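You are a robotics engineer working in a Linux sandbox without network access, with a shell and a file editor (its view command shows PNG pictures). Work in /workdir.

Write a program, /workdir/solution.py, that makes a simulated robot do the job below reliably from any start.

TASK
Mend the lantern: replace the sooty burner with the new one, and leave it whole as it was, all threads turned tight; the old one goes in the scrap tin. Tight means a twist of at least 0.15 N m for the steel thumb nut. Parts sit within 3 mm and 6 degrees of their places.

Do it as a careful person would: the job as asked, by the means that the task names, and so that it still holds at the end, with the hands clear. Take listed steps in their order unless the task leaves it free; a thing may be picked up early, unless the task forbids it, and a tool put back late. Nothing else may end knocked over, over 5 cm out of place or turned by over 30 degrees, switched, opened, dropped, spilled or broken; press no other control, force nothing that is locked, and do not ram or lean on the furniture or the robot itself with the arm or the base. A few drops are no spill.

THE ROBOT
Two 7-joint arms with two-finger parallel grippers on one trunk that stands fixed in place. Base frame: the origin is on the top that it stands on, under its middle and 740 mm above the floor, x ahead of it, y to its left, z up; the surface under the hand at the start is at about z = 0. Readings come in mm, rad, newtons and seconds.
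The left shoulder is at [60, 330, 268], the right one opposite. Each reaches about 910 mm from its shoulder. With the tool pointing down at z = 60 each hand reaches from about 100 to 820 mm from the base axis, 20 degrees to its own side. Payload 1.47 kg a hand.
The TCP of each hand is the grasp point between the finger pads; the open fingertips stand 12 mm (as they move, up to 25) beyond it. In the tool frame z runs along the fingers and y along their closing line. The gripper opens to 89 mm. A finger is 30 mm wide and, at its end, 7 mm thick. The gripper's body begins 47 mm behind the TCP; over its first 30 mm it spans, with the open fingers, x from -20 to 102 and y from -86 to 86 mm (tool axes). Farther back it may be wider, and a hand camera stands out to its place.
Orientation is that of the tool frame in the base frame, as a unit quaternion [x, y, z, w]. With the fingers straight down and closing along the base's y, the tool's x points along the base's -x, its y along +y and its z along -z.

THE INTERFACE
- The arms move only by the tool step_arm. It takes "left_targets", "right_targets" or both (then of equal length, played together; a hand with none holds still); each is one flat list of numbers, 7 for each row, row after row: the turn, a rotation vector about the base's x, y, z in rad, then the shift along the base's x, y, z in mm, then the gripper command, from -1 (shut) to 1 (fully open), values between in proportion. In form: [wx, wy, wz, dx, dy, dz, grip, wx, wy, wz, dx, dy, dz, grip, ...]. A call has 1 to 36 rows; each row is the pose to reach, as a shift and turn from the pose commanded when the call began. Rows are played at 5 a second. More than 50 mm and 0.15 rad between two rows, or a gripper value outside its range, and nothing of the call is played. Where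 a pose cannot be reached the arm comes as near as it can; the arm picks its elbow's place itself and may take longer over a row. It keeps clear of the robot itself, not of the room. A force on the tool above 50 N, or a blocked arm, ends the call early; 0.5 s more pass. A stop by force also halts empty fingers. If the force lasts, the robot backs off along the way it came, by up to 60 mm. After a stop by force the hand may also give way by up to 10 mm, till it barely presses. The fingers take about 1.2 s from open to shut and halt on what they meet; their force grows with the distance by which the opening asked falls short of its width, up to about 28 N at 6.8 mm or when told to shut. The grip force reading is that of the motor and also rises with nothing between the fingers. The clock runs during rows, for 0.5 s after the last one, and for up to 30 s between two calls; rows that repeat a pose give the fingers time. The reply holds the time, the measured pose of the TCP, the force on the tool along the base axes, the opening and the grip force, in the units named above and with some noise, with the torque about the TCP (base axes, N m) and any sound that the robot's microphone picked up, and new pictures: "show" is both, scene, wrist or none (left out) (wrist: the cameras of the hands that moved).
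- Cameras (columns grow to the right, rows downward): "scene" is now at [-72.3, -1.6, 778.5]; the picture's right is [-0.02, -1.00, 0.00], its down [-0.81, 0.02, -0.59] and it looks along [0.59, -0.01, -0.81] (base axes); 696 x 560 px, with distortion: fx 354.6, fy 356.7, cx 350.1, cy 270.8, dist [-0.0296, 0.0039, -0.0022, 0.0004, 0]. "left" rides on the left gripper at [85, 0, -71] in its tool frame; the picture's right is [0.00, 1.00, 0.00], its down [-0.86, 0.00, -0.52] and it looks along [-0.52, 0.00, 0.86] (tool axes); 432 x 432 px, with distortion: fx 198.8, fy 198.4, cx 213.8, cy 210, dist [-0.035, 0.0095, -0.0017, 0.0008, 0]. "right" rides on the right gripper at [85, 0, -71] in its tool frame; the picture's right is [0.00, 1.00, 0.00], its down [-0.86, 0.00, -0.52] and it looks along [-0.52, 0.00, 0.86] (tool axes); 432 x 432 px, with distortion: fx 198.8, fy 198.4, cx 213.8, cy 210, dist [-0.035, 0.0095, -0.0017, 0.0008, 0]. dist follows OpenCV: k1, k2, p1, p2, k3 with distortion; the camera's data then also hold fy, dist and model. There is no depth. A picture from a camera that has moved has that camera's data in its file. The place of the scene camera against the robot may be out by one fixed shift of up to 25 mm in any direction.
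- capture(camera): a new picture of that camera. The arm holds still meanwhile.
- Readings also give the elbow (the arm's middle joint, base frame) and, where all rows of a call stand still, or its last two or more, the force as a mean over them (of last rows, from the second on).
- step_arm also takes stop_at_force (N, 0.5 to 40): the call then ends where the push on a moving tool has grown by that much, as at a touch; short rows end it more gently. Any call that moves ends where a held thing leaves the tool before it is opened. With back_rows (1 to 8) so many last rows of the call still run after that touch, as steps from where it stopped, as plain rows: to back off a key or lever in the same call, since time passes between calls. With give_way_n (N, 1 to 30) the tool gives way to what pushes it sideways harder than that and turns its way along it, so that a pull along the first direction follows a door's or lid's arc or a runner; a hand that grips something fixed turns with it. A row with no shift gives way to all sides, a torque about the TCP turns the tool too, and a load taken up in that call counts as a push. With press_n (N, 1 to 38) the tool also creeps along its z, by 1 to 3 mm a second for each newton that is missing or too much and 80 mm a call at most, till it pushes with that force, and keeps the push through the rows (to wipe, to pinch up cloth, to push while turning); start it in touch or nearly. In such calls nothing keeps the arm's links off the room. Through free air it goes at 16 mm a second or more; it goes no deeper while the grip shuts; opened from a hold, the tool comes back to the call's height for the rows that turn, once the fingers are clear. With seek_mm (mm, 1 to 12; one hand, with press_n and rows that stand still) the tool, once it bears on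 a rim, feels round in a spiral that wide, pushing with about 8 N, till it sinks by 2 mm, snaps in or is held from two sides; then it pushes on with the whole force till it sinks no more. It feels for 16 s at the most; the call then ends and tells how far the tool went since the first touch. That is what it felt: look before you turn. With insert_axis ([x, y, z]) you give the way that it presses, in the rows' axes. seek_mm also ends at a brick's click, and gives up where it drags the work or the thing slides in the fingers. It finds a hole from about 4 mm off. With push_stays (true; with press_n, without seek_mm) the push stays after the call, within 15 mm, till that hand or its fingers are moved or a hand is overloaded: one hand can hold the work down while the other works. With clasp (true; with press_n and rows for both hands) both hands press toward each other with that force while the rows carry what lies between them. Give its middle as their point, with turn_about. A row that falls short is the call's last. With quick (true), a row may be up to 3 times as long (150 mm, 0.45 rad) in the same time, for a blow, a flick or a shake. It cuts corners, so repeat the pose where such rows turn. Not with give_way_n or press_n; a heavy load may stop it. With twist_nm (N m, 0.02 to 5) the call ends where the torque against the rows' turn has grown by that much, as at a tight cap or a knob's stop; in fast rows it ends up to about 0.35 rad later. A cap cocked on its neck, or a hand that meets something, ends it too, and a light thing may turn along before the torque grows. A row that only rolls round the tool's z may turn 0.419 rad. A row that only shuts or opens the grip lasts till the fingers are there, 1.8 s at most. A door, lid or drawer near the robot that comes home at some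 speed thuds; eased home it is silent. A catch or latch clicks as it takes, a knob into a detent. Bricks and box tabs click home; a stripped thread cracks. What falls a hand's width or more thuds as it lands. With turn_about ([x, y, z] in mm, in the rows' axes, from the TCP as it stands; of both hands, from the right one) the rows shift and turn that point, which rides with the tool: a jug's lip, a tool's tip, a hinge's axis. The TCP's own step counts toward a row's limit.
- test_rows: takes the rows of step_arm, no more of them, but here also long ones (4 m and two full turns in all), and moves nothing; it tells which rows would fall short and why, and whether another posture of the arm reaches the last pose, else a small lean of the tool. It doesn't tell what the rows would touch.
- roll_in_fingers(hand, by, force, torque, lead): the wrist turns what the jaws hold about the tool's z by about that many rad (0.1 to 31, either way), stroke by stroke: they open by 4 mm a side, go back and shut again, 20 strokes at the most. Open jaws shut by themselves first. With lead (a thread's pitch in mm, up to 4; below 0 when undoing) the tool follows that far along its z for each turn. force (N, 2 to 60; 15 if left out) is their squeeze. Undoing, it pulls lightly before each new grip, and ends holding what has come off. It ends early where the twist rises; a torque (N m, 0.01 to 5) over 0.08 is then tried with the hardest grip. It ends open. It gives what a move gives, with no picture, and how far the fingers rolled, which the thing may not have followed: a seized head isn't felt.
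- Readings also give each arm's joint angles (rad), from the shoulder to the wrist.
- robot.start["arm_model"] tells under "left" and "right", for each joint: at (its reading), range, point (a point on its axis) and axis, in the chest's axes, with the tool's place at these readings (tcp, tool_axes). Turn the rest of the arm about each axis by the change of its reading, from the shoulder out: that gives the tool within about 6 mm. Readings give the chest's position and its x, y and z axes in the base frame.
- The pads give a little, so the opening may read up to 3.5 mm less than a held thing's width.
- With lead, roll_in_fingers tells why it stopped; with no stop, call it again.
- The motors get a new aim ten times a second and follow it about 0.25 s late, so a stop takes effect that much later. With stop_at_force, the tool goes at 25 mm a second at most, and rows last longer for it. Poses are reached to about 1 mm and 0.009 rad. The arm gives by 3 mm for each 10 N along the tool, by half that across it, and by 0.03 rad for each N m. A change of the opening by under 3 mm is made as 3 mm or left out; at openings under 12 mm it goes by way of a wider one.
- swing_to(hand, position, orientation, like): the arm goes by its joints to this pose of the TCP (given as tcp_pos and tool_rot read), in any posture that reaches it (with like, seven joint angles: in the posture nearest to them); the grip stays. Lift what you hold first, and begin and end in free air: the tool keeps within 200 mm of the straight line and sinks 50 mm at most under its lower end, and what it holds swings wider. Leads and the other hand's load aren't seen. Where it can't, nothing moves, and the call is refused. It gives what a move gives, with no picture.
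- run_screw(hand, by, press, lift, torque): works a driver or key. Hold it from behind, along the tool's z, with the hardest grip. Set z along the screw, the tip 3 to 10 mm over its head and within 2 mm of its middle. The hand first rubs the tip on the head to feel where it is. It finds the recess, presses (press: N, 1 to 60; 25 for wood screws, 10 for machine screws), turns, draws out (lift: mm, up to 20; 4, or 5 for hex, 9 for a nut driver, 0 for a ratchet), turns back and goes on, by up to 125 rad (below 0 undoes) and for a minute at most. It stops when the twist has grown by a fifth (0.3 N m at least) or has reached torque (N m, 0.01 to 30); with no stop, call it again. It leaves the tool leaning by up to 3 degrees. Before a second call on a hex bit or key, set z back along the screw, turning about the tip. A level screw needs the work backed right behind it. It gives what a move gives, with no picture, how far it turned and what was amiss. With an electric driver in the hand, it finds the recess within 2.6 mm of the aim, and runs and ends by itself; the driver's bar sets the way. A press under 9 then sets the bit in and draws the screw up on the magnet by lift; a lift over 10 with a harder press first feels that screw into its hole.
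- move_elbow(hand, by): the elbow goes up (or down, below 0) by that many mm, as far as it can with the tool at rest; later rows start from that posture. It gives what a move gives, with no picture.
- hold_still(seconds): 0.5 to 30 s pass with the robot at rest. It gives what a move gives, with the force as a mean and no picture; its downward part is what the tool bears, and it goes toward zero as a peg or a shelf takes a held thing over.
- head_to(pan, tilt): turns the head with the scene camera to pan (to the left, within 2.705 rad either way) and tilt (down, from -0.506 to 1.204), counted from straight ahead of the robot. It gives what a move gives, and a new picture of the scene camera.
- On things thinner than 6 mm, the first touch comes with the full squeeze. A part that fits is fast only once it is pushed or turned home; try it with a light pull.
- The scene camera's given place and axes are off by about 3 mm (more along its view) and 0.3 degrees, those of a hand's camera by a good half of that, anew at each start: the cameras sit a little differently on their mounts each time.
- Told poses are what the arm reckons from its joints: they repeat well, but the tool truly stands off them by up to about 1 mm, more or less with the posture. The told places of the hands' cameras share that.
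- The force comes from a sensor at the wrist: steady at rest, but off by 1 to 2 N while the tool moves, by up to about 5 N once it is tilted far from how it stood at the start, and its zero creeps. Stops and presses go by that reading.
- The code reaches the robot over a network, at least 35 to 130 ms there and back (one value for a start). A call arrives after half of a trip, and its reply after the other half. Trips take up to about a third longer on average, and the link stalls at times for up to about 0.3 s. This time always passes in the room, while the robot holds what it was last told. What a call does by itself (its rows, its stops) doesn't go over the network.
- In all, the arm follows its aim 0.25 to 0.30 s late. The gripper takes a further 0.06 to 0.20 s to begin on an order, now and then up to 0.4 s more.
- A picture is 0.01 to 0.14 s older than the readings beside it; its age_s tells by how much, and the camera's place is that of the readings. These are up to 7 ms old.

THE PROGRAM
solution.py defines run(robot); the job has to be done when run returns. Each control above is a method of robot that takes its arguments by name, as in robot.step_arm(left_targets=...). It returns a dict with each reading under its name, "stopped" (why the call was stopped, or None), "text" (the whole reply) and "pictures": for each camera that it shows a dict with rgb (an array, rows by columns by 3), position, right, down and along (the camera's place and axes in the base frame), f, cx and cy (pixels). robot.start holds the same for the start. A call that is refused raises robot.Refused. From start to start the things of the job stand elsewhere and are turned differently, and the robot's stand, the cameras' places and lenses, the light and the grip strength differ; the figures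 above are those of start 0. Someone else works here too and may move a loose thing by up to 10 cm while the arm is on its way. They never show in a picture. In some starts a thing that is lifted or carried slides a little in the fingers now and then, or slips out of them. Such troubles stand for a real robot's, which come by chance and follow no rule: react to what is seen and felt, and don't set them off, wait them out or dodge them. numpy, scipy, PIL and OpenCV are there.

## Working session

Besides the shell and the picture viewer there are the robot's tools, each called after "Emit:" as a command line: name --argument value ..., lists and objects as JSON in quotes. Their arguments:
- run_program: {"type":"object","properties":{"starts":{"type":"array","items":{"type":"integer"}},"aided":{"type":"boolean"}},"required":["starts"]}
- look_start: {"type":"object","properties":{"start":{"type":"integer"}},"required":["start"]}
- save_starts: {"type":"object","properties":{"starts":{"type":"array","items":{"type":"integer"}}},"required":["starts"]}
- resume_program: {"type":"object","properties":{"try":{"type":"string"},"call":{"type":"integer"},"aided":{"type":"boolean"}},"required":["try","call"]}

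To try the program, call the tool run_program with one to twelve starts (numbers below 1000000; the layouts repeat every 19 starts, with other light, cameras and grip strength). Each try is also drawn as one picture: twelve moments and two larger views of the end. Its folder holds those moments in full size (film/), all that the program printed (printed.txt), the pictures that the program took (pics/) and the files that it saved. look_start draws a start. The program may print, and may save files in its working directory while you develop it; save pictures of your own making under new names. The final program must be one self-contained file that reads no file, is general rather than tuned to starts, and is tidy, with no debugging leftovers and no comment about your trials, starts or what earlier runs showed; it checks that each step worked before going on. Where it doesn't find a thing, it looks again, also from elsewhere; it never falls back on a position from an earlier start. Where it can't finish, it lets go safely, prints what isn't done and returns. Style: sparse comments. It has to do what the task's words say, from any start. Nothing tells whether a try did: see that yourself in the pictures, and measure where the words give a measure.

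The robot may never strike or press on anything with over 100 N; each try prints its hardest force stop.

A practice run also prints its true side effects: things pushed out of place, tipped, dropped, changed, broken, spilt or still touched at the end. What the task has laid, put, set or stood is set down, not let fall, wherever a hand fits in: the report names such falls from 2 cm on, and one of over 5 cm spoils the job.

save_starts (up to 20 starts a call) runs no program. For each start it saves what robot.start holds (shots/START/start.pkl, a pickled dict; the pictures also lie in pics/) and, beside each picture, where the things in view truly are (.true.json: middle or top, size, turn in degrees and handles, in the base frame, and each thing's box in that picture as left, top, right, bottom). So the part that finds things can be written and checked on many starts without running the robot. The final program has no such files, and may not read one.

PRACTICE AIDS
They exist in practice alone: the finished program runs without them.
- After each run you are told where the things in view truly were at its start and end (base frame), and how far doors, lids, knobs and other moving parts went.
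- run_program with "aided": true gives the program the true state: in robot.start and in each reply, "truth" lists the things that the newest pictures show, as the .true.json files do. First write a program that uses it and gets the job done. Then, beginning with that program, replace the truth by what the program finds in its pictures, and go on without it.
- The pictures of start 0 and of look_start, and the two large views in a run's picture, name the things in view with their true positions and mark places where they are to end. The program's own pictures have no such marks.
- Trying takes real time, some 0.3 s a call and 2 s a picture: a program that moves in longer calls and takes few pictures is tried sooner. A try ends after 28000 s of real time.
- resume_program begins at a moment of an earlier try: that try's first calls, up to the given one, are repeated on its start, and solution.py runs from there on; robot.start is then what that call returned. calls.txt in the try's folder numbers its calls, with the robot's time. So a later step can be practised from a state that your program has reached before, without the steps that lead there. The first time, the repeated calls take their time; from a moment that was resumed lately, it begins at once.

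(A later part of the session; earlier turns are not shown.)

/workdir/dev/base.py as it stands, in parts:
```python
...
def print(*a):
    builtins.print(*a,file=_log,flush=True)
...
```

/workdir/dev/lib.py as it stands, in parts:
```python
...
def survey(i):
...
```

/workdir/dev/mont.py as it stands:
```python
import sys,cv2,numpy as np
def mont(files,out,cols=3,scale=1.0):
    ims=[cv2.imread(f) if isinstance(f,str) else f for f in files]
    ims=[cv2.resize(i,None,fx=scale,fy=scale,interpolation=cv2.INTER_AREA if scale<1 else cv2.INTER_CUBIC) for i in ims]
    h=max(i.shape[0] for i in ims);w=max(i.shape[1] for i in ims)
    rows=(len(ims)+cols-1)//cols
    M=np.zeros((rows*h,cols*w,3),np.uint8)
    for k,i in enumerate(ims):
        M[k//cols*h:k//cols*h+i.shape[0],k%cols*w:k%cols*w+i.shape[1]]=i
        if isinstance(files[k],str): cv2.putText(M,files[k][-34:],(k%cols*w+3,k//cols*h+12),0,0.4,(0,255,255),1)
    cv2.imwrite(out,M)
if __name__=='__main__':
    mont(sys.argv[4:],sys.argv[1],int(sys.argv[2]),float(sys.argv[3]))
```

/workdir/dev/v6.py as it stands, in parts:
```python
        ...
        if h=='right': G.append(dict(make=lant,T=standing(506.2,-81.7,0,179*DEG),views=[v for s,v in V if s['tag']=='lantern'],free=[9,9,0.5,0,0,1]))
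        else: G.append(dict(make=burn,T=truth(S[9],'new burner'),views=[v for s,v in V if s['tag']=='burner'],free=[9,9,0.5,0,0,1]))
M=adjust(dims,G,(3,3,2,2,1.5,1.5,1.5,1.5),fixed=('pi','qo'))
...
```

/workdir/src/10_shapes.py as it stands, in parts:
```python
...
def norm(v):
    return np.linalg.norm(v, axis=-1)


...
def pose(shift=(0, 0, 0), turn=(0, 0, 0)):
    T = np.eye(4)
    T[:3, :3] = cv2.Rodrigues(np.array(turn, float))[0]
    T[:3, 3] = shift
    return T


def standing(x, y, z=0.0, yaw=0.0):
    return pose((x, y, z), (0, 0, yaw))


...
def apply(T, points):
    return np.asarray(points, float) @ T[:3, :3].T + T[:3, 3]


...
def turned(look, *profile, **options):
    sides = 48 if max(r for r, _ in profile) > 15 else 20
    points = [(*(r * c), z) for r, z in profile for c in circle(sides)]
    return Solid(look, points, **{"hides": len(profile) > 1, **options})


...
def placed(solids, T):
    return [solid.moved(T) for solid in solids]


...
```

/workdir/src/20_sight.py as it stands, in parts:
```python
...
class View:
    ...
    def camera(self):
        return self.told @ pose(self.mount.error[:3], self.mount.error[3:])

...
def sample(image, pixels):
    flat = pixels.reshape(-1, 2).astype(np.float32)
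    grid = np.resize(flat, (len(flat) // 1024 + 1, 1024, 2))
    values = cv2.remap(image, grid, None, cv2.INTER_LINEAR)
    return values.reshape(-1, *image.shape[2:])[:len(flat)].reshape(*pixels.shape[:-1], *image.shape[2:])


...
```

View /workdir/dev/a.png

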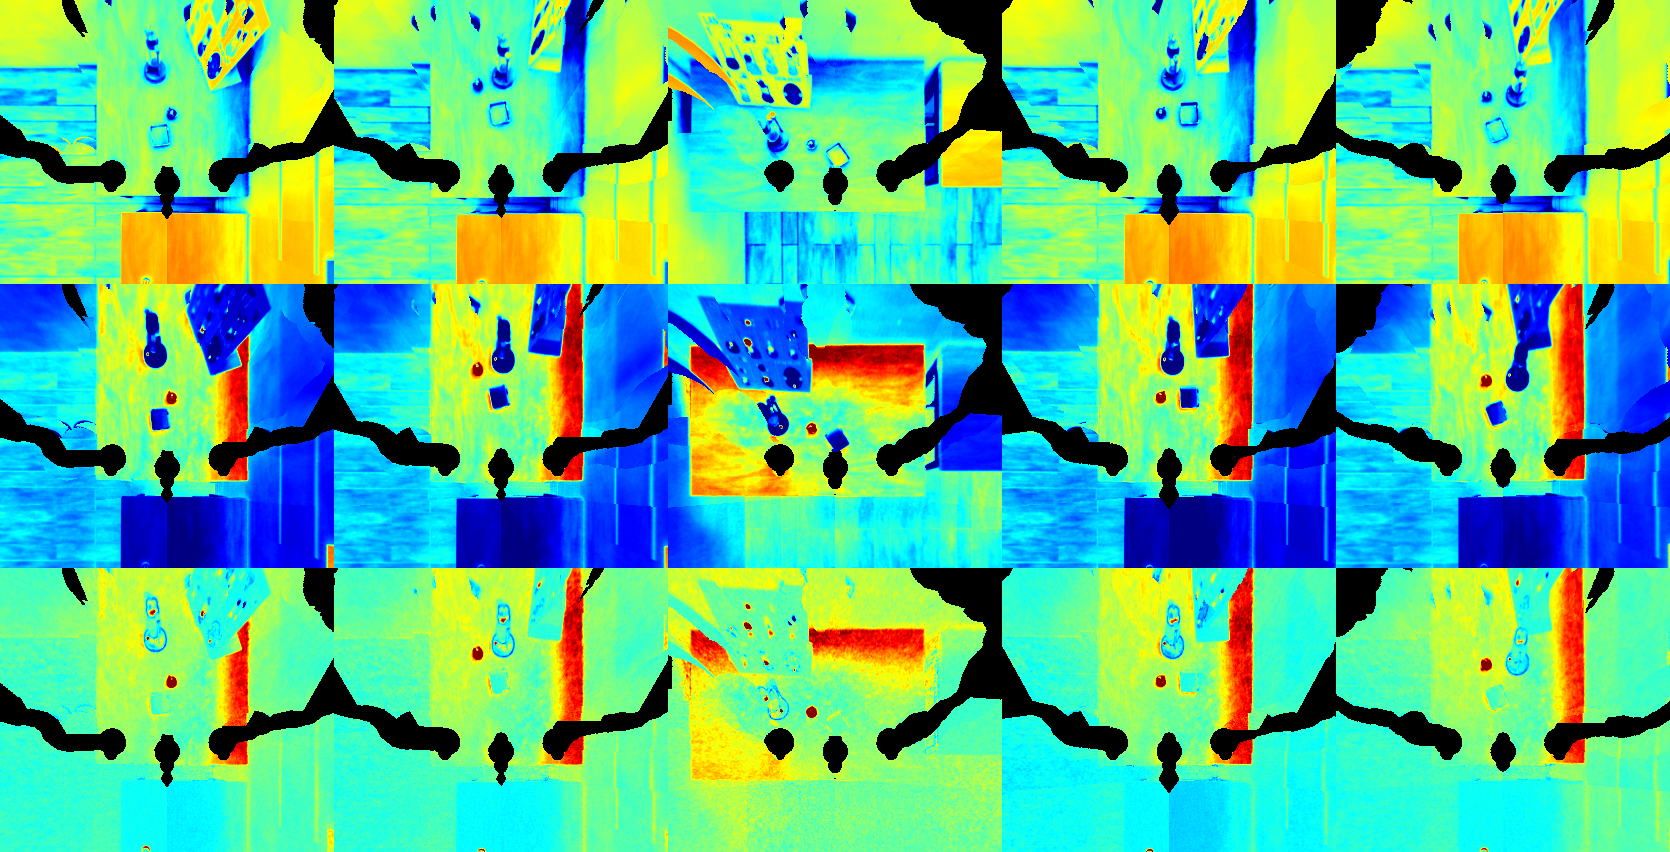

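```bash
cd /workdir && cat > src/30_room.py <<'EOF'


# ---------------------------------------------------------------- the table seen from above

CELL = 5.0
GRID = np.stack(np.meshgrid(np.arange(-600, 1150, CELL), np.arange(-1100, 1100, CELL), indexing="ij"), -1)


def on_grid(layer, points):
    cells = np.clip((np.asarray(points)[..., :2] - GRID[0, 0]) / CELL, 0, np.array(GRID.shape[:2]) - 1)
    return sample(layer, cells[..., ::-1])


class Plan:
    """Views laid onto a level plane, with their tones counted from those of the wood near a point."""

    def __init__(self, views, height=0.0, near=(150, 0)):
        points = np.dstack([GRID, np.full(GRID.shape[:2], height)])
        tones, seen = [], []
        for view in views:
            local = apply(inverse(view.camera), points)
            pixels = view.pixels(local)
            tones.append(sample(np.log(cv2.GaussianBlur(view.rgb, (0, 0), 0.8) + 8) @ TONES, pixels))
            seen.append((sample(view.clear, pixels) > 0.99) & (local[..., 2] > 0.5 * norm(local))
                        & (norm(local) < 2.2 * view.camera[2, 3]))
        self.tones, self.seen = np.array(tones), np.array(seen)
        for mount in {view.mount for view in views}:
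            own = [view.mount is mount for view in views]
            wood = self.tones[own][self.seen[own] & (norm(GRID - near) < 300)]
            self.tones[own] -= np.median(wood, 0) if len(wood) else 0
            self.seen[own] &= len(wood) > 800

    def share(self, colour):
        """For each cell, the share of the views seeing it in which it has that colour."""
        light, warm, green = np.moveaxis(self.tones, -1, 0)
        has = {"wood": (warm > -0.16) & (light > -1.1),
               "blue": (warm < -0.7) & (light < 0.25),
               "brass": green > 0.2,
               "grey": (warm < -0.22) & (warm > -0.8) & (light > -1.0),
               "soot": (light < -0.7) & (warm < 0) & (warm > -0.7)}[colour]
        return self.mean(has)

    def mean(self, layers):
        return ((layers * self.seen).sum(0) / np.maximum(self.seen.sum(0), 1)).astype(np.float32)

    def patches(self, colour, radius, where):
        """The likeliest middles of a patch of that colour and size with wood around it."""
        offsets = np.arange(-radius - 35, radius + 36, CELL)
        distance = np.hypot(*np.meshgrid(offsets, offsets))
        known = self.seen.any(0).astype(np.float32)

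        def around(layer, kernel):
            kernel = (kernel / kernel.sum()).astype(np.float32)
            return cv2.filter2D(layer, -1, kernel) / np.maximum(cv2.filter2D(known, -1, kernel), 0.6)

        inside = self.share(colour)
        score = around(inside, distance < radius) * where
        score *= around(self.share("wood") * (1 - inside), abs(distance - radius - 22) < 12) ** 2
        peaks = (score == maximum_filter(score, int(2 * radius / CELL))) & (score > 0.04)
        order = np.argsort(-score[peaks])[:4]
        return list(zip(GRID[peaks][order], score[peaks][order]))


class Room:
    """The table's edges, which of them may be walls, and what stands on it besides the job's things."""

    CLUTTER_HEIGHT = 280

    def __init__(self, views):
        plan = Plan(views)
        self.edges = self.find_edges(plan)
        # An edge so near an arm's foot that the shoulder overhangs it cannot be a wall.
        self.walls = self.edges[np.min([self.inside(foot, self.edges) for foot in FOOT.values()], 0) > 125]
        self.margin = self.inside(GRID, self.edges).min(-1).astype(np.float32)
        clutter = plan.seen.any(0) & (plan.share("wood") < 0.3) & (self.margin > 40)
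        clutter = cv2.morphologyEx(clutter.astype(np.uint8), cv2.MORPH_CLOSE, np.ones((3, 3)))
        count, labels = cv2.connectedComponents(cv2.morphologyEx(clutter, cv2.MORPH_OPEN, np.ones((3, 3))))
        bulky = np.isin(labels, labels[cv2.erode(clutter, np.ones((9, 9))) > 0])
        self.free = CELL * cv2.distanceTransform((~bulky).astype(np.uint8), cv2.DIST_L2, 5).clip(0, 200)

    @staticmethod
    def inside(points, edges):
        return edges[:, 2] - points[..., :2] @ edges[:, :2].T

    @staticmethod
    def find_edges(plan):
        """Four rows of outward normal and distance: the nearest long lines at which the wood ends."""
        known = cv2.erode(plan.seen.any(0).astype(np.uint8), np.ones((7, 7))) > 0
        light, warm = (cv2.GaussianBlur(plan.mean(plan.tones[..., k]), (0, 0), 1.2) for k in (0, 1))
        known &= cv2.dilate(warm, np.ones((5, 5))) > -0.12
        points = GRID[known]
        light_slope, warm_slope = (np.stack(np.gradient(layer), -1)[known] for layer in (light, warm))

        def votes(angle, among=slice(None)):
            normal = np.array([np.cos(angle), np.sin(angle)])
            drop = np.clip((0.25 * abs(light_slope @ normal) - warm_slope @ normal - 0.012) / 0.03, 0, 1)
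            bins = np.clip((points @ normal / CELL + 0.5).astype(int), 0, 299)
            count = gaussian_filter1d(np.bincount(bins[among], drop[among], 300), 1.2)
            count[:int((max(foot @ normal for foot in [*FOOT.values(), np.zeros(2)]) + 20) / CELL)] = 0
            return count

        angle = max(np.arange(0, 90, 1.0) * DEG, key=lambda a: sum(votes(a + k * np.pi / 2).max() for k in range(4)))
        angles = angle + np.arange(4) * np.pi / 2
        edges = np.c_[np.cos(angles), np.sin(angles), np.full(4, 600.0)]
        for k in (0, 1, 2, 3) * 3:
            count = votes(angles[k], (Room.inside(points, edges[[k - 1, k - 3]]) > 0).all(1))
            peaks = np.flatnonzero((count == maximum_filter(count, 9)) & (count > max(0.8 * count.max(), 30)))
            edges[k, 2] = CELL * peaks[0] if len(peaks) else 1100
        return edges
EOF
cat > dev/t3.py <<'EOF'
from lib import *
LANT=BASE+placed(HOOD,pose((0,0,144)))+placed(NUT,pose((52,0,156)))+placed(NUT,pose((-52,0,156)))
ims=[];out={}
for i in range(19):
    V,Q,tr=survey(i); t=time.time(); plan=Plan(V,20); t1=time.time()-t; room=Room(V); t2=time.time()-t
    print(i,f'{t1:.1f} {t2:.1f}',round(np.arctan2(room.edges[0,1],room.edges[0,0])/DEG),room.edges[:,2],len(room.walls),end=' ')
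    scr=[]
    for name,col,r,h in (('lantern base','blue',60,212),('new burner','brass',25,42),('lan scrap','grey',50,28)):
        c=plan.patches(col,r,room.margin>20); g=np.array(tr[name].get('centre',tr[name].get('top')))[:2]
        print('|',int(norm(c[0][0]-g)),np.array([s for _,s in c[:2]]),end=' ')
        scr.append(([turned(None,(r*1.2+22,0),(r*1.2+22,h+10))],standing(*c[0][0])))
    print()
    V,Q,tr=survey(i)
    for v in V: v.screens+=scr
    room=Room(V); p=Plan(V); out[i]=(room.edges,room.walls,room.margin,room.free)
    im=cv2.applyColorMap(np.clip(128+200*p.mean(p.tones[...,1]),0,255).astype(np.uint8),cv2.COLORMAP_VIRIDIS); im[~p.seen.any(0)]=0; im[abs(room.margin)<4]=255; im[room.free==0]=(0,0,255)
    im=im[::-1,::-1].copy(); cv2.putText(im,str(i),(3,15),0,0.6,(0,255,255),2); ims.append(im)
mont(ims,'dev/a.png',5,0.75)
EOF
time python dev/t3.py
```

```text
0 0.2 0.5 0 [585. 425.  75. 480.] 3 | 87 [0.12] | 5 [0.85 0.22] | 22 [0.49 0.25] 
1 0.1 0.4 45 [970. 275. 425. 635.] 3 | 5 [0.29 0.15] | 12 [0.93 0.31] | 10 [0.55 0.2 ] 
2 0.1 0.4 0 [545. 420.  85. 490.] 3 Traceback (most recent call last):
  File "/workdir/dev/t3.py", line 10, in <module>
    print('|',int(norm(c[0][0]-g)),np.array([s for _,s in c[:2]]),end=' ')
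                       ~^^^
IndexError: list index out of range

real	0m3.336s
user	0m3.424s
sys	0m0.207s
```

View /workdir/dev/a.png

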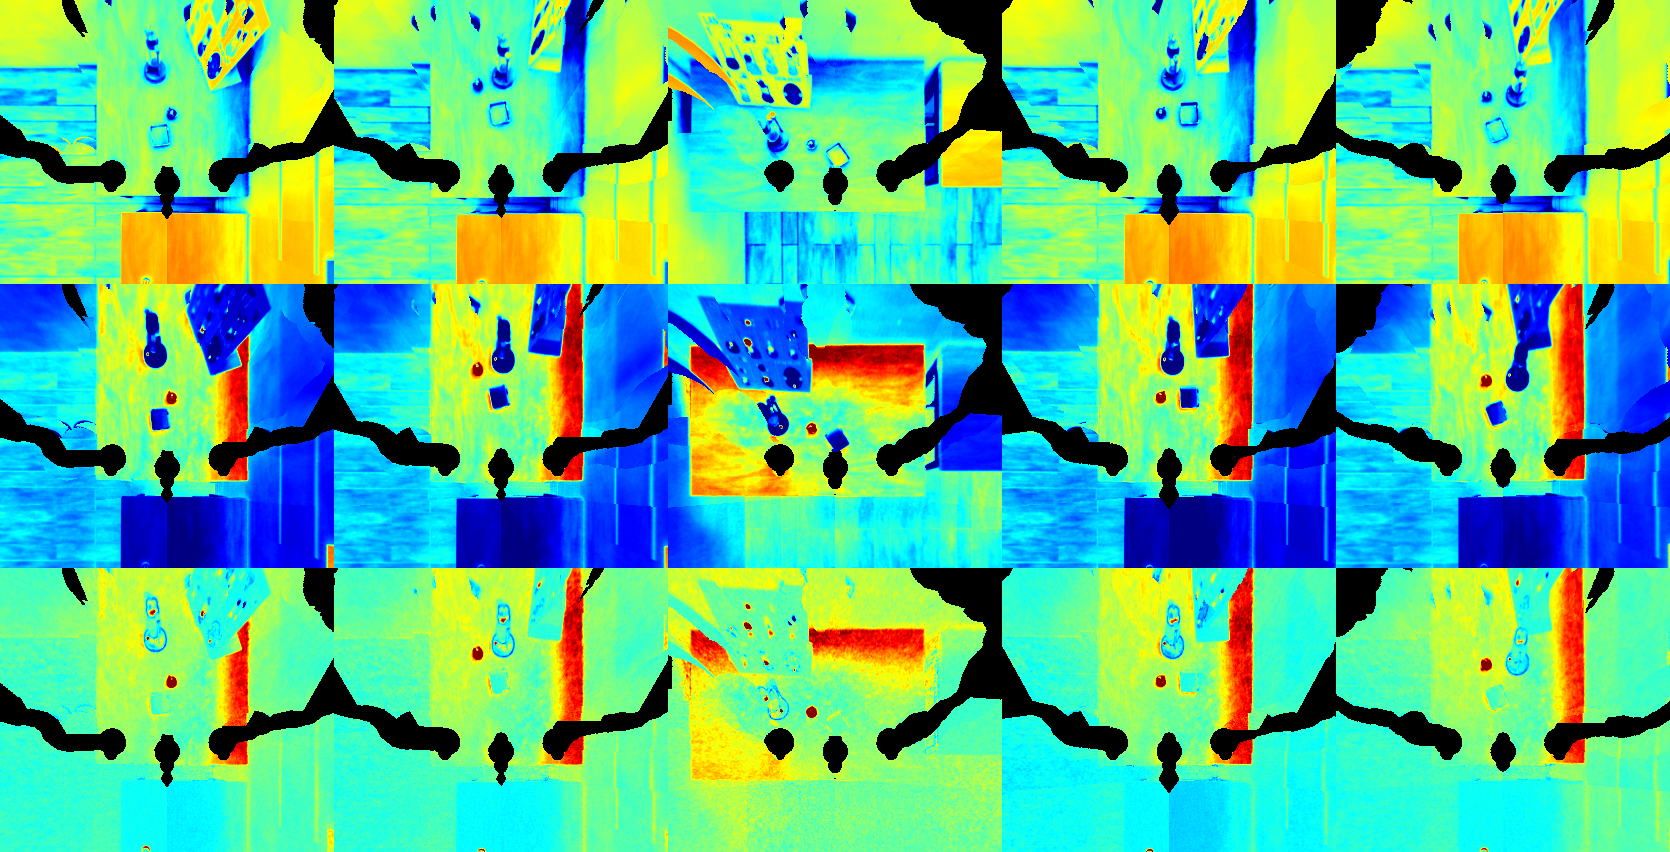

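```bash
cd /workdir && python - <<'EOF'
p='src/30_room.py'; s=open(p).read()
a=s.index("        def votes(")
s=s[:a]+'''        def votes(angle, among=slice(None)):
            normal = np.array([np.cos(angle), np.sin(angle)])
            drop = np.clip((0.25 * abs(light_slope @ normal) - warm_slope @ normal - 0.012) / 0.02, 0, 1)
            bins = np.clip((points @ normal / CELL + 0.5).astype(int), 0, 299)[among]
            share = np.bincount(bins, drop[among], 300) / (maximum_filter(np.bincount(bins, minlength=300), 5) + 20)
            share[:int((max(foot @ normal for foot in [*FOOT.values(), np.zeros(2)]) + 30) / CELL)] = 0
            return gaussian_filter1d(share, 0.8)

        angle = max(np.arange(0, 90, 1.0) * DEG, key=lambda a: sum(votes(a + k * np.pi / 2).max() for k in range(4)))
        angles = angle + np.arange(4) * np.pi / 2
        edges = np.c_[np.cos(angles), np.sin(angles), [CELL * votes(a).argmax() for a in angles]]
        for k in (0, 1, 2, 3) * 2:
            share = votes(angles[k], (Room.inside(points, edges[[k - 1, k - 3]]) > 0).all(1))
            peaks = np.flatnonzero((share == maximum_filter(share, 9)) & (share > max(0.7 * share.max(), 0.36)))
            edges[k, 2] = CELL * peaks[0] if len(peaks) else 1100
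            DBG[k] = share.max()
        return edges
DBG=np.zeros(4)
'''
open(p,'w').write(s)
EOF
sed -i "s/len(room.walls),end/DBG,len(room.walls),end/; s/c=plan.patches(col,r,room.margin>20);/c=plan.patches(col,r,room.margin>20) or [(np.zeros(2),0)];/" dev/t3.py; time python dev/t3.py
```

```text
0 0.2 0.6 0 [1100.  425.   75.  490.] [0.22 0.9  0.87 0.86] 3 | 8 [0.43 0.18] | 5 [0.85 0.22] | 22 [0.49 0.26] 
1 0.2 0.6 46 [985. 275. 430. 640.] [0.75 0.79 0.82 0.82] 3 | 5 [0.29 0.15] | 12 [0.93 0.31] | 10 [0.55 0.21] 
2 0.2 0.5 0 [1100.  420.   85.  490.] [0.22 0.85 0.84 0.9 ] 3 | 16 [0.38 0.14] | 12 [0.87 0.33] | 3 [0.48 0.26] 
3 0.1 0.6 0 [685. 875. 230. 535.] [0.87 0.85 0.87 0.72] 4 | 3 [0.47 0.08] | 9 [0.93 0.28] | 3 [0.55 0.19] 
4 0.2 0.5 0 [690. 775. 225. 650.] [0.82 0.87 0.88 0.67] 4 | 6 [0.29 0.09] | 8 [0.76 0.35] | 10 [0.47 0.21] 
5 0.1 0.5 0 [800. 830. 125. 595.] [0.81 0.89 0.89 0.76] 4 | 5 [0.34 0.08] | 9 [0.89 0.31] | 7 [0.52 0.21] 
6 0.1 0.5 89 [835. 170. 585. 745.] [0.84 0.88 0.77 0.83] 4 | 6 [0.51 0.11] | 5 [0.83 0.26] | 12 [0.51 0.19] 
7 0.1 0.5 0 [1100.  420.   85.  485.] [0.24 0.9  0.88 0.9 ] 3 | 12 [0.41 0.2 ] | 4 [0.88 0.25] | 5 [0.5  0.25] 
8 0.2 0.5 0 [680. 990. 230. 435.] [0.84 0.85 0.9  0.79] 3 | 7 [0.76 0.08] | 2 [0.93 0.32] | 10 [0.54 0.29] 
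9 0.2 0.7 0 [730. 870. 170. 540.] [0.78 0.9  0.87 0.8 ] 4 | 7 [0.3  0.16] | 2 [0.92 0.32] | 8 [0.54 0.17] 
10 0.2 0.6 46 [1125.  325.  290.  590.] [0.84 0.69 0.71 0.87] 3 | 11 [0.28 0.1 ] | 10 [0.87 0.39] | 8 [0.48 0.22] 
11 0.2 0.6 46 [650. 435. 790. 490.] [0.63 0.9  0.83 0.71] 4 | 6 [0.38 0.11] | 18 [0.9  0.39] | 13 [0.48 0.22] 
12 0.2 0.6 46 [975. 370. 435. 545.] [0.8  0.7  0.84 0.89] 4 | 7 [0.28 0.05] | 5 [0.83 0.31] | 20 [0.43 0.23] 
13 0.2 0.7 0 [790. 880. 130. 545.] [0.89 0.86 0.91 0.8 ] 4 | 5 [0.42 0.09] | 9 [0.96 0.19] | 6 [0.57 0.21] 
14 0.1 0.4 0 [1100.  420.   80.  495.] [0.22 0.89 0.87 0.88] 3 | 10 [0.4  0.15] | 0 [0.86 0.25] | 7 [0.45 0.24] 
15 0.1 0.5 44 [475. 425. 435. 980.] [0.87 0.78 0.85 0.82] 4 | 6 [0.33 0.17] | 13 [0.91 0.23] | 5 [0.47 0.26] 
16 0.1 0.5 0 [1100.  425.   75.  485.] [0.21 0.86 0.84 0.9 ] 3 | 10 [0.43 0.22] | 7 [0.85 0.29] | 26 [0.47 0.26] 
17 0.1 0.5 0 [1100.  425.   80.  480.] [0.15 0.89 0.86 0.87] 3 | 6 [0.37 0.11] | 11 [0.81 0.39] | 5 [0.46 0.21] 
18 0.1 0.6 0 [795. 825. 125. 600.] [0.84 0.89 0.86 0.73] 4 | 12 [0.26 0.17] | 12 [0.92 0.32] | 16 [0.47 0.2 ] 
real	0m26.044s
user	0m26.686s
sys	0m0.544s
```

View /workdir/dev/a.png

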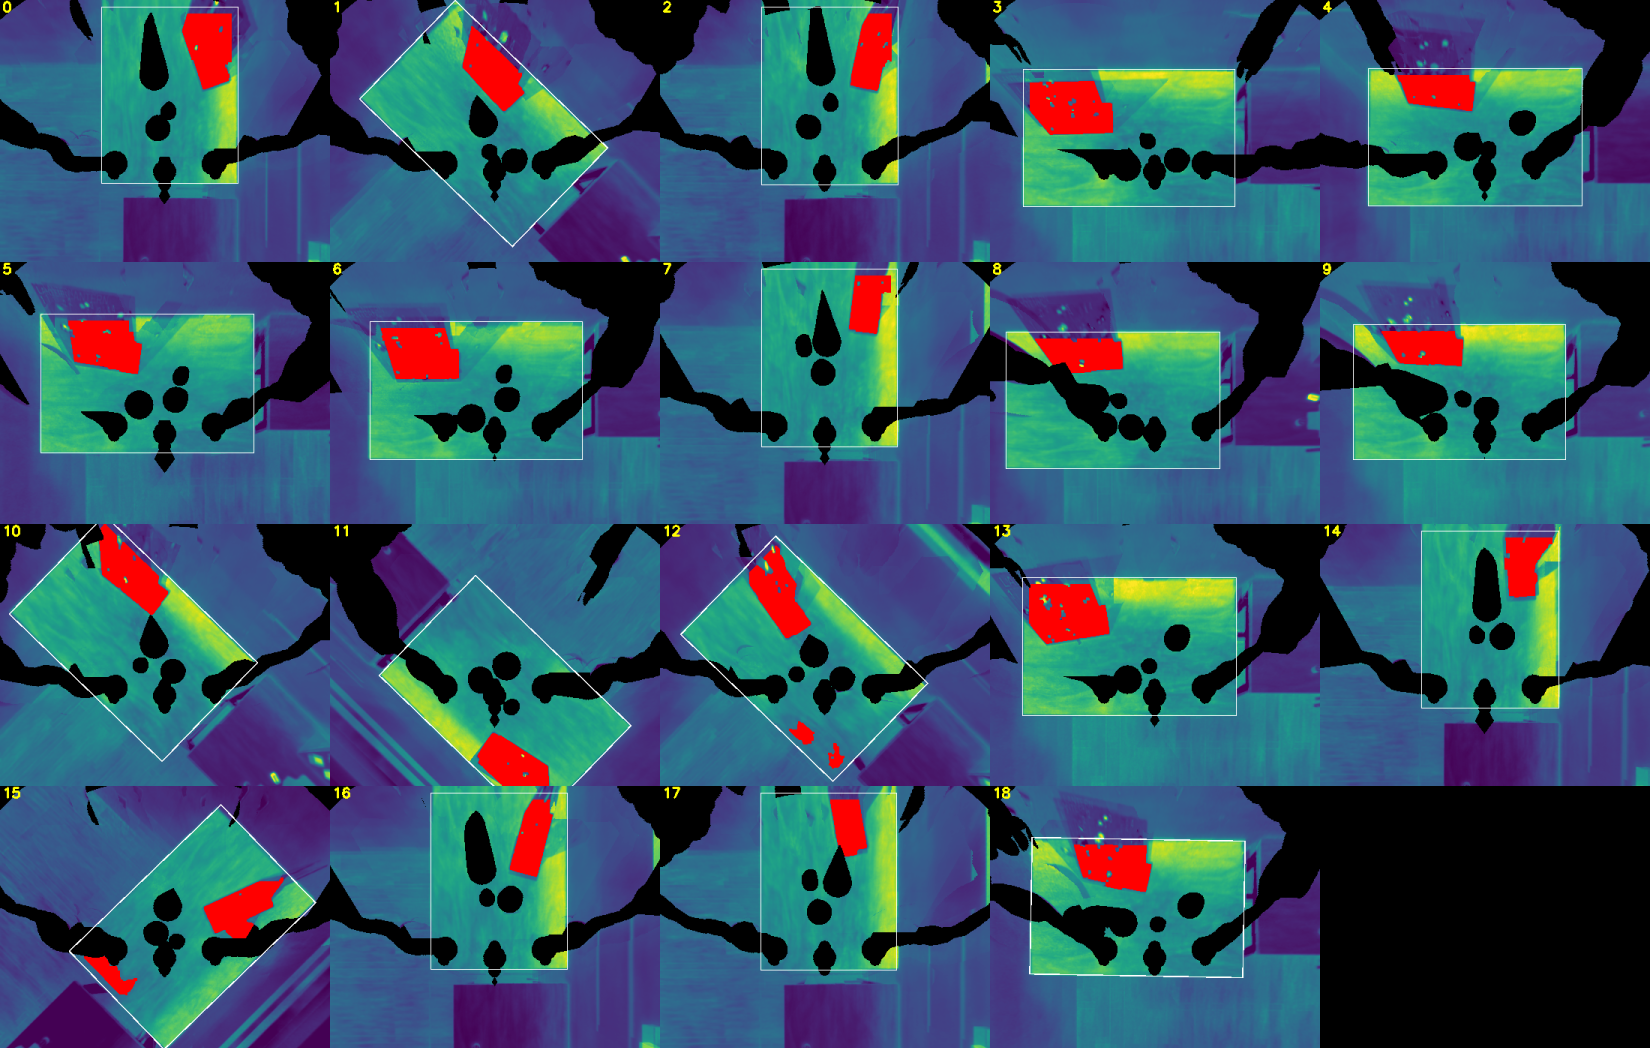

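```bash
cd /workdir && python - <<'EOF'
p='src/30_room.py'; s=open(p).read()
s=s.replace("            DBG[k] = share.max()\n","").replace("DBG=np.zeros(4)\n","").replace("share.max(), 0.36)","share.max(), 0.42)")
a=s.index("        clutter = plan.seen.any(0)"); b=s.index("        self.free =")
s=s[:a]+'''        warm = plan.mean(plan.tones[..., 1])
        clutter = (warm < -0.22) & (plan.share("wood") < 0.3) & (self.margin > 25)
        labels = cv2.connectedComponents(cv2.medianBlur(clutter.astype(np.uint8), 5))[1]
        cores = cv2.blur((clutter & (warm < -0.33)).astype(np.float32), (11, 11)) > 0.85
        bulky = np.isin(labels, labels[cores]) & (labels > 0)
'''+s[b:]
open(p,'w').write(s)
EOF
cat dev/e19.py; grep -v '^     T' runs/019_start17/log.txt | cut -c1-150 | sed -n '1,12p;40,52p' ; echo; tail -32 runs/019_start17/log.txt | cut -c1-150; echo; grep -v '^     T' runs/021_start17/log.txt | cut -c1-210 | head -14;  grep -v '^     T' runs/010_start17/log.txt | cut -c1-150 | head -12
```

```text
def sb(b,h,tag):
    l=b.last; R=b.meas(h)[1]
    print(tag,l['t'],np.round(l[h+'_tcp_pos']-b.p[h],1),'cmd',np.round(b.p[h],1),'rot',np.round(np.degrees(Rot.from_matrix(R@b.R[h].T).as_rotvec()),2),l.get(h+'_mean force') or l[h+'_contact_force'],l[h+'_torque'],l[h+'_gripper_width'],(l['stopped'] or '')[:110])
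    for ln in l['text'].split('\n'):
        if not ln.startswith(('left_','right_','chest','head pan','t:','stopped')) and 'joints allow' not in ln and 'so far' not in ln: print('   >>',ln)

def run(robot):
    b=Bot(robot); h='right'
    def T(tag,n):
        r=b.snap(h,tag); print('   ',[(t['name'][-6:],t['centre'],t['yaw'],t['tilt']) for t in r['truth'] if 'base' in t['name'] or n in t['name']])
    def pecks(L,R,top,low,ds):
        for d in ds:
            b.move(h,L+[*d,top],R,hold=2)
            b.move(h,L+[*d,low],v=1.2,stop_at_force=2); sb(b,h,d)
            if d!=(0,0):
                p=b.p[h].copy(); p[2]=top; b.move(h,p,R,v=6)
    DS=((0,3.5),(0,-3.5),(3.5,0),(-3.5,0),(0,2.4),(0,-2.4),(2.4,0),(-2.4,0),(0,1.3),(0,-1.3),(1.3,0),(-1.3,0),(0,0))
    try:
        L=np.array([506.2,-81.7,0])
        b.move(h,L+[0,0,200],down(0),g=gcmd(64),hold=2)
        b.move(h,L+[0,0,156],v=10,hold=2); b.move(h,g=-1); sb(b,h,'globe')
        b.move(h,L+[0,0,196],v=5,hold=1); T('globe held','globe')
        b.move(h,L+[0,-130,196],v=25); b.move(h,L+[0,-130,115],v=25,hold=1); T('globe held','globe')
        b.move(h,L+[0,-130,100],v=1.5,stop_at_force=2); sb(b,h,'put'); b.move(h,g=gcmd(64))
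        b.move(h,L+[0,-130,160],down(0),hold=1); T('globe table','globe')
        b.move(h,L+[0,-130,220],hold=1); T('globe table','globe')
        for a in (-45,-35,-25,0,25,45,35):
            b.move(h,L+[0,0,200],down(np.radians(a)),g=gcmd(38),hold=2)
            b.move(h,L+[0,0,130],v=20)
            b.move(h,L+[0,0,78],v=2,stop_at_force=2); sb(b,h,a)
            if a!=35: b.move(h,L+[0,0,200],down(np.radians(a)),v=25,hold=1)
        R=down(np.radians(35))
        b.move(h,L+[0,0,85],R,hold=1); T('at burner','sooty'); b.move(h,g=-1)
        b.move(h,L+[0,0,120],v=4,hold=1); T('burner held','sooty')
        pecks(L,R,98,80,DS); T('burner in','sooty')
        b.move(h,g=gcmd(38)); b.move(h,L+[0,0,220],R,v=25,hold=1)
        b.move(h,L+[0,-130,220],down(0),g=gcmd(64)); b.move(h,L+[0,-130,106],v=20,hold=2); b.move(h,g=-1)
        b.move(h,L+[0,-130,116],v=5); b.move(h,L+[0,-130,196],v=25); b.move(h,L+[0,0,196],v=20,hold=1); T('globe held','globe')
        pecks(L,down(0),168,150,DS); T('globe in','globe')
        b.move(h,g=gcmd(64)); b.move(h,L+[0,0,220],down(0),v=25,hold=1); T('globe in','globe')
    finally:
        b.dump()
back 437.7 [ 0.1 -0.5  0.5] cmd [453.8 -81.7 195. ] rot [-0.23 -0.02 -0.24] [1.07, -1.9, -0.34] [0.0, -0.04, -0.11] 22.4 
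    [([505.0, -75.0, 84.0], -172.0, 0), ([454.0, -82.0, 169.0], 32.0, 0)]
first 439.1 [0.  0.5 0.5] cmd [453.8 -81.7 194.8] rot [-0.22  0.07  0.09] [-0.2, -0.9, -0.4] [0.02, -0.04, 0.01] 22.4 
    [([505.0, -74.0, 84.0], -172.0, 0), ([453.0, -81.0, 169.0], -13.0, 0)]
    [([505.0, -74.0, 84.0], -172.0, 0), ([454.0, -81.0, 169.0], -13.0, 0)]
0 443.6 [0.  0.1 0.3] cmd [453.8 -81.7 194.8] rot [-0.17  0.19 -0.13] [-0.8, -0.1, -0.6] [0.01, -0.08, 0.03] 23.1 
    [([505.0, -74.0, 84.0], -172.0, 0), ([454.0, -81.0, 169.0], -104.0, 0)]
1 448.6 [ 0.2 -0.2  0.2] cmd [453.8 -81.7 194.5] rot [-0.17  0.19  0.23] [-0.6, -0.5, -0.3] [0.01, -0.04, 0.0] 23.1 
2 453.0 [ 0.1 -0.5  0.2] cmd [453.8 -81.7 194.2] rot [-0.17  0.19  0.08] [-0.4, -1.0, -0.4] [0.03, -0.04, -0.01] 23.1 
3 457.6 [-0.3  0.3  0. ] cmd [453.8 -81.7 194. ] rot [-0.17  0.19  0.08] [-0.4, 0.4, -0.8] [0.02, -0.01, 0.0] 23.1 
4 461.9 [-0.1  0.1 -0.2] cmd [453.8 -81.7 193.8] rot [-0.12  0.3   0.33] [-0.4, -0.6, -0.5] [0.02, -0.05, 0.0] 23.1 
5 466.3 [-0.1  0.   0. ] cmd [453.8 -81.7 193.5] rot [-0.12  0.3   0.08] [-0.9, -0.8, -0.7] [0.05, -0.12, 0.0] 23.1 

first 439.1 [0.  0.5 0.5] cmd [453.8 -81.7 194.8] rot [-0.22  0.07  0.09] [-0.2, -0.9, -0.4] [0.02, -0.04, 0.01] 22.4 
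    [([505.0, -74.0, 84.0], -172.0, 0), ([453.0, -81.0, 169.0], -13.0, 0)]
    [([505.0, -74.0, 84.0], -172.0, 0), ([454.0, -81.0, 169.0], -13.0, 0)]
0 443.6 [0.  0.1 0.3] cmd [453.8 -81.7 194.8] rot [-0.17  0.19 -0.13] [-0.8, -0.1, -0.6] [0.01, -0.08, 0.03] 23.1 
    [([505.0, -74.0, 84.0], -172.0, 0), ([454.0, -81.0, 169.0], -104.0, 0)]
1 448.6 [ 0.2 -0.2  0.2] cmd [453.8 -81.7 194.5] rot [-0.17  0.19  0.23] [-0.6, -0.5, -0.3] [0.01, -0.04, 0.0] 23.1 
2 453.0 [ 0.1 -0.5  0.2] cmd [453.8 -81.7 194.2] rot [-0.17  0.19  0.08] [-0.4, -1.0, -0.4] [0.03, -0.04, -0.01] 23.1 
3 457.6 [-0.3  0.3  0. ] cmd [453.8 -81.7 194. ] rot [-0.17  0.19  0.08] [-0.4, 0.4, -0.8] [0.02, -0.01, 0.0] 23.1 
4 461.9 [-0.1  0.1 -0.2] cmd [453.8 -81.7 193.8] rot [-0.12  0.3   0.33] [-0.4, -0.6, -0.5] [0.02, -0.05, 0.0] 23.1 
5 466.3 [-0.1  0.   0. ] cmd [453.8 -81.7 193.5] rot [-0.12  0.3   0.08] [-0.9, -0.8, -0.7] [0.05, -0.12, 0.0] 23.1 
6 470.9 [ 0.  -0.3 -0.2] cmd [453.8 -81.7 193.2] rot [-0.12  0.3   0.23] [-0.7, -0.2, -1.0] [0.03, -0.04, -0.01] 23.1 
7 475.2 [ 0.  -0.6 -0.4] cmd [453.8 -81.7 193. ] rot [-0.12  0.3   0.33] [-0.7, -0.4, -0.7] [0.0, -0.07, 0.04] 23.1 
8 479.6 [ 0.1 -0.5  0.4] cmd [453.8 -81.7 192.8] rot [-0.06  0.15 -0.03] [-1.4, -1.0, 2.2] [0.0, -0.06, 0.04] 23.1 
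    [([505.0, -75.0, 84.0], -172.0, 0), ([454.0, -82.0, 167.0], -105.0, 0)]
9 484.2 [ 0.   0.1 -0.2] cmd [453.8 -81.7 192.5] rot [-0.23  0.34  0.23] [-1.2, -1.9, -0.5] [0.02, -0.09, 0.02] 22.8 
10 488.5 [-0.1 -0.5 -0.4] cmd [453.8 -81.7 192.2] rot [-0.12  0.3   0.23] [-0.8, 0.0, -0.8] [-0.02, -0.07, 0.01] 22.8 
11 492.9 [-0.1 -0.6 -0.7] cmd [453.8 -81.7 192. ] rot [-0.12  0.3  -0.03] [-0.5, -0.1, -0.7] [0.03, -0.02, 0.02] 22.8 
12 497.5 [-0.2 -0.5 -0.2] cmd [453.8 -81.7 191.8] rot [-0.02  0.26  0.33] [-0.7, 0.2, -0.3] [-0.02, -0.08, 0.04] 22.8 
13 501.9 [ 0.  -0.1 -0.3] cmd [453.8 -81.7 191.5] rot [0.03 0.36 0.33] [-0.7, -0.3, -0.6] [0.03, -0.08, 0.01] 22.8 
14 506.3 [-0.1 -0.1 -0.4] cmd [453.8 -81.7 191.2] rot [0.03 0.36 0.33] [-0.5, -0.3, -0.4] [0.0, -0.07, 0.04] 22.8 
15 510.7 [-0.1  0.  -0.7] cmd [453.8 -81.7 191. ] rot [0.13 0.32 0.23] [-0.6, -0.3, -0.6] [0.01, -0.09, 0.0] 22.1 
16 515.6 [ 0.2 -0.2 -0.2] cmd [453.8 -81.7 190.8] rot [-0.32  0.13 -0.03] [-1.6, -2.3, 0.6] [0.01, -0.06, 0.0] 22.1 
    [([505.0, -75.0, 84.0], -172.0, 0), ([454.0, -82.0, 165.0], -113.0, 0)]
17 520.0 [ 0.  -0.2 -0.8] cmd [453.8 -81.7 190.5] rot [-0.17  0.19  0.08] [-0.4, -0.3, -0.4] [0.0, -0.05, 0.0] 22.1 
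18 525.2 [ 0.  -0.6 -1.4] cmd [453.8 -81.7 190.2] rot [0.04 0.11 0.23] [0.1, 0.2, -0.7] [0.0, -0.06, 0.01] 22.1 
19 530.8 [-0.2 -0.3  0.4] cmd [453.8 -81.7 190. ] rot [ 0.04  0.11 -0.03] [-1.9, -3.2, 3.0] [0.07, -0.05, 0.03] 22.1 
20 536.0 [ 0.  -0.3 -0.7] cmd [453.8 -81.7 189.8] rot [ 0.09  0.21 -0.03] [-0.3, -0.2, -0.5] [0.0, -0.05, -0.01] 22.4 
21 540.9 [-0.4 -0.1 -0.9] cmd [453.8 -81.7 189.5] rot [0.19 0.17 0.23] [-0.5, 0.1, -0.3] [0.03, -0.07, 0.0] 22.4 
22 545.3 [ 0.1  0.  -1.2] cmd [453.8 -81.7 189.2] rot [-0.17  0.19 -0.03] [-1.8, -2.1, 0.0] [0.03, -0.05, 0.0] 22.4 
23 549.5 [0. 0. 0.] cmd [454.  -82.3 188.8] rot [0. 0. 0.] [-1.0, -2.2, 1.3] [0.0, -0.07, -0.02] 22.1 stopped in row 4 (right hand): the torque grew b
    [([505.0, -86.0, 84.0], 176.0, 0), ([454.0, -82.0, 164.0], 26.0, 0)]
held 551.1 [0.  0.2 0. ] cmd [454.  -82.3 188.8] rot [0. 0. 0.] [-0.7, -2.64, 0.91] [0.0, -0.01, -0.01] 22.1 

    [('n base', [506.0, -82.0, 84.0], 179.0, 0)]
('cap', 35, 0) 15.9 [ 0.5 -0.1  0.4] cmd [506. -82. 194.] rot [ 0.    0.   -0.09] [0.13, 0.06, 0.03] [-0.01, 0.04, 0.0] 60.1 
up 20.2 [-0.1  0.4 -3.4] cmd [506. -82. 202.] rot [0.11 0.03 0.02] [-0.02, -0.14, -9.6] [0.06, -0.02, 0.0] 51.2 
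    [('n base', [506.0, -82.0, 88.0], 179.0, 0)]
moved 24.2 [ 0.   0.  -0.8] cmd [506. -82. 202.] rot [0.11 0.03 0.02] [0.06, 0.07, -9.6] [0.0, -0.03, 0.0] 51.2 
    [('n base', [506.0, -82.0, 90.0], 179.0, 0)]
down 26.9 [-0.1  0.3  0.5] cmd [506. -82. 194.] rot [0.   0.   0.02] [-0.62, 0.0, -6.87] [0.01, 0.0, 0.0] 51.2 
    [('n base', [506.0, -82.0, 84.0], 179.0, 0)]
('cap', 35, 25) 35.8 [0.6 0.3 0.6] cmd [501.2 -85.4 192.7] rot [-0.11 -0.25  0.26] [0.06, -0.22, 0.22] [0.01, 0.05, 0.01] 60.1 
up 40.1 [ 0.   0.5 -3.1] cmd [501.2 -85.4 200.7] rot [-0.15 -0.14  0.27] [0.21, -0.3, -9.43] [0.04, 0.12, 0.04] 51.2 
    [('n base', [505.0, -82.0, 88.0], 179.0, 0)]
moved 44.3 [-0.4 -0.4 -0.4] cmd [501.2 -85.4 200.7] rot [ 0.17 -0.04  0.34] [0.36, -0.18, -9.4] [-0.05, 0.14, 0.02] 51.2 
    [('n base', [505.0, -82.0, 91.0], 179.0, 0)]
down 46.9 [-0.5  0.5  0.8] cmd [501.2 -85.4 192.7] rot [ 0.09 -0.07  0.21] [-0.34, 0.19, -7.32] [-0.03, 0.08, 0.01] 51.2 
[] t=29.6 p=[493.2, 157.3, 35.6] yaw=-167.0 F=[0.5, 0.0, -1.2] T=[-0.12, 0.1, -0.06] w=88.8 gf=0.0 
   >> left hand out of reach, approached as far as the arm can: row 19 (row 19: joint 7 at its end (1 is at the shoulder); short by 2.0 mm and 0.087 r
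[] t=31.0 p=[494.8, 160.2, 43.6] yaw=175.4 F=[-6.5, 5.3, 20.1] T=[1.75, -0.47, 0.62] w=88.8 gf=0.1 
[] t=40.3 p=[453.4, -80.4, 186.2] yaw=-23.5 F=[-0.1, -0.1, 0.0] T=[0.01, -0.01, 0.01] w=34.0 gf=0.1 
[shut] t=41.7 p=[453.4, -80.4, 186.3] yaw=-23.5 F=[-0.1, -0.1, 0.2] T=[-0.02, 0.01, 0.01] w=22.1 gf=27.9 
[crack] t=43.6 p=[453.9, -81.1, 186.4] yaw=-6.0 F=[-0.2, 0.1, 0.1] T=[-0.02, -0.03, -0.03] w=22.1 gf=27.9 
[0] t=55.6 p=[454.2, -80.3, 186.7] yaw=44.2 F=[0.1, 0.1, 0.3] T=[-0.02, -0.01, 0.03] w=22.1 gf=28.3 
[1] t=66.0 p=[454.2, -80.6, 187.2] yaw=44.0 F=[-0.6, -0.2, 0.4] T=[-0.01, -0.04, 0.02] w=22.1 gf=28.3 
[2] t=76.2 p=[454.0, -80.9, 188.3] yaw=44.0 F=[-0.5, -0.1, -0.2] T=[-0.01, -0.05, 0.02] w=22.1 gf=28.3 
[3] t=87.0 p=[454.1, -80.6, 188.8] yaw=44.0 F=[-0.2, 0.4, -0.1] T=[-0.04, 0.03, 0.02] w=22.1 gf=28.3 
[4] t=97.2 p=[454.1, -80.5, 189.9] yaw=44.3 F=[-0.1, 0.0, 0.2] T=[-0.01, -0.04, 0.02] w=22.1 gf=28.2 
[5] t=108.2 p=[454.2, -80.6, 190.4] yaw=43.9 F=[0.1, 0.2, 0.1] T=[-0.02, -0.05, 0.02] w=22.1 gf=27.4 
```

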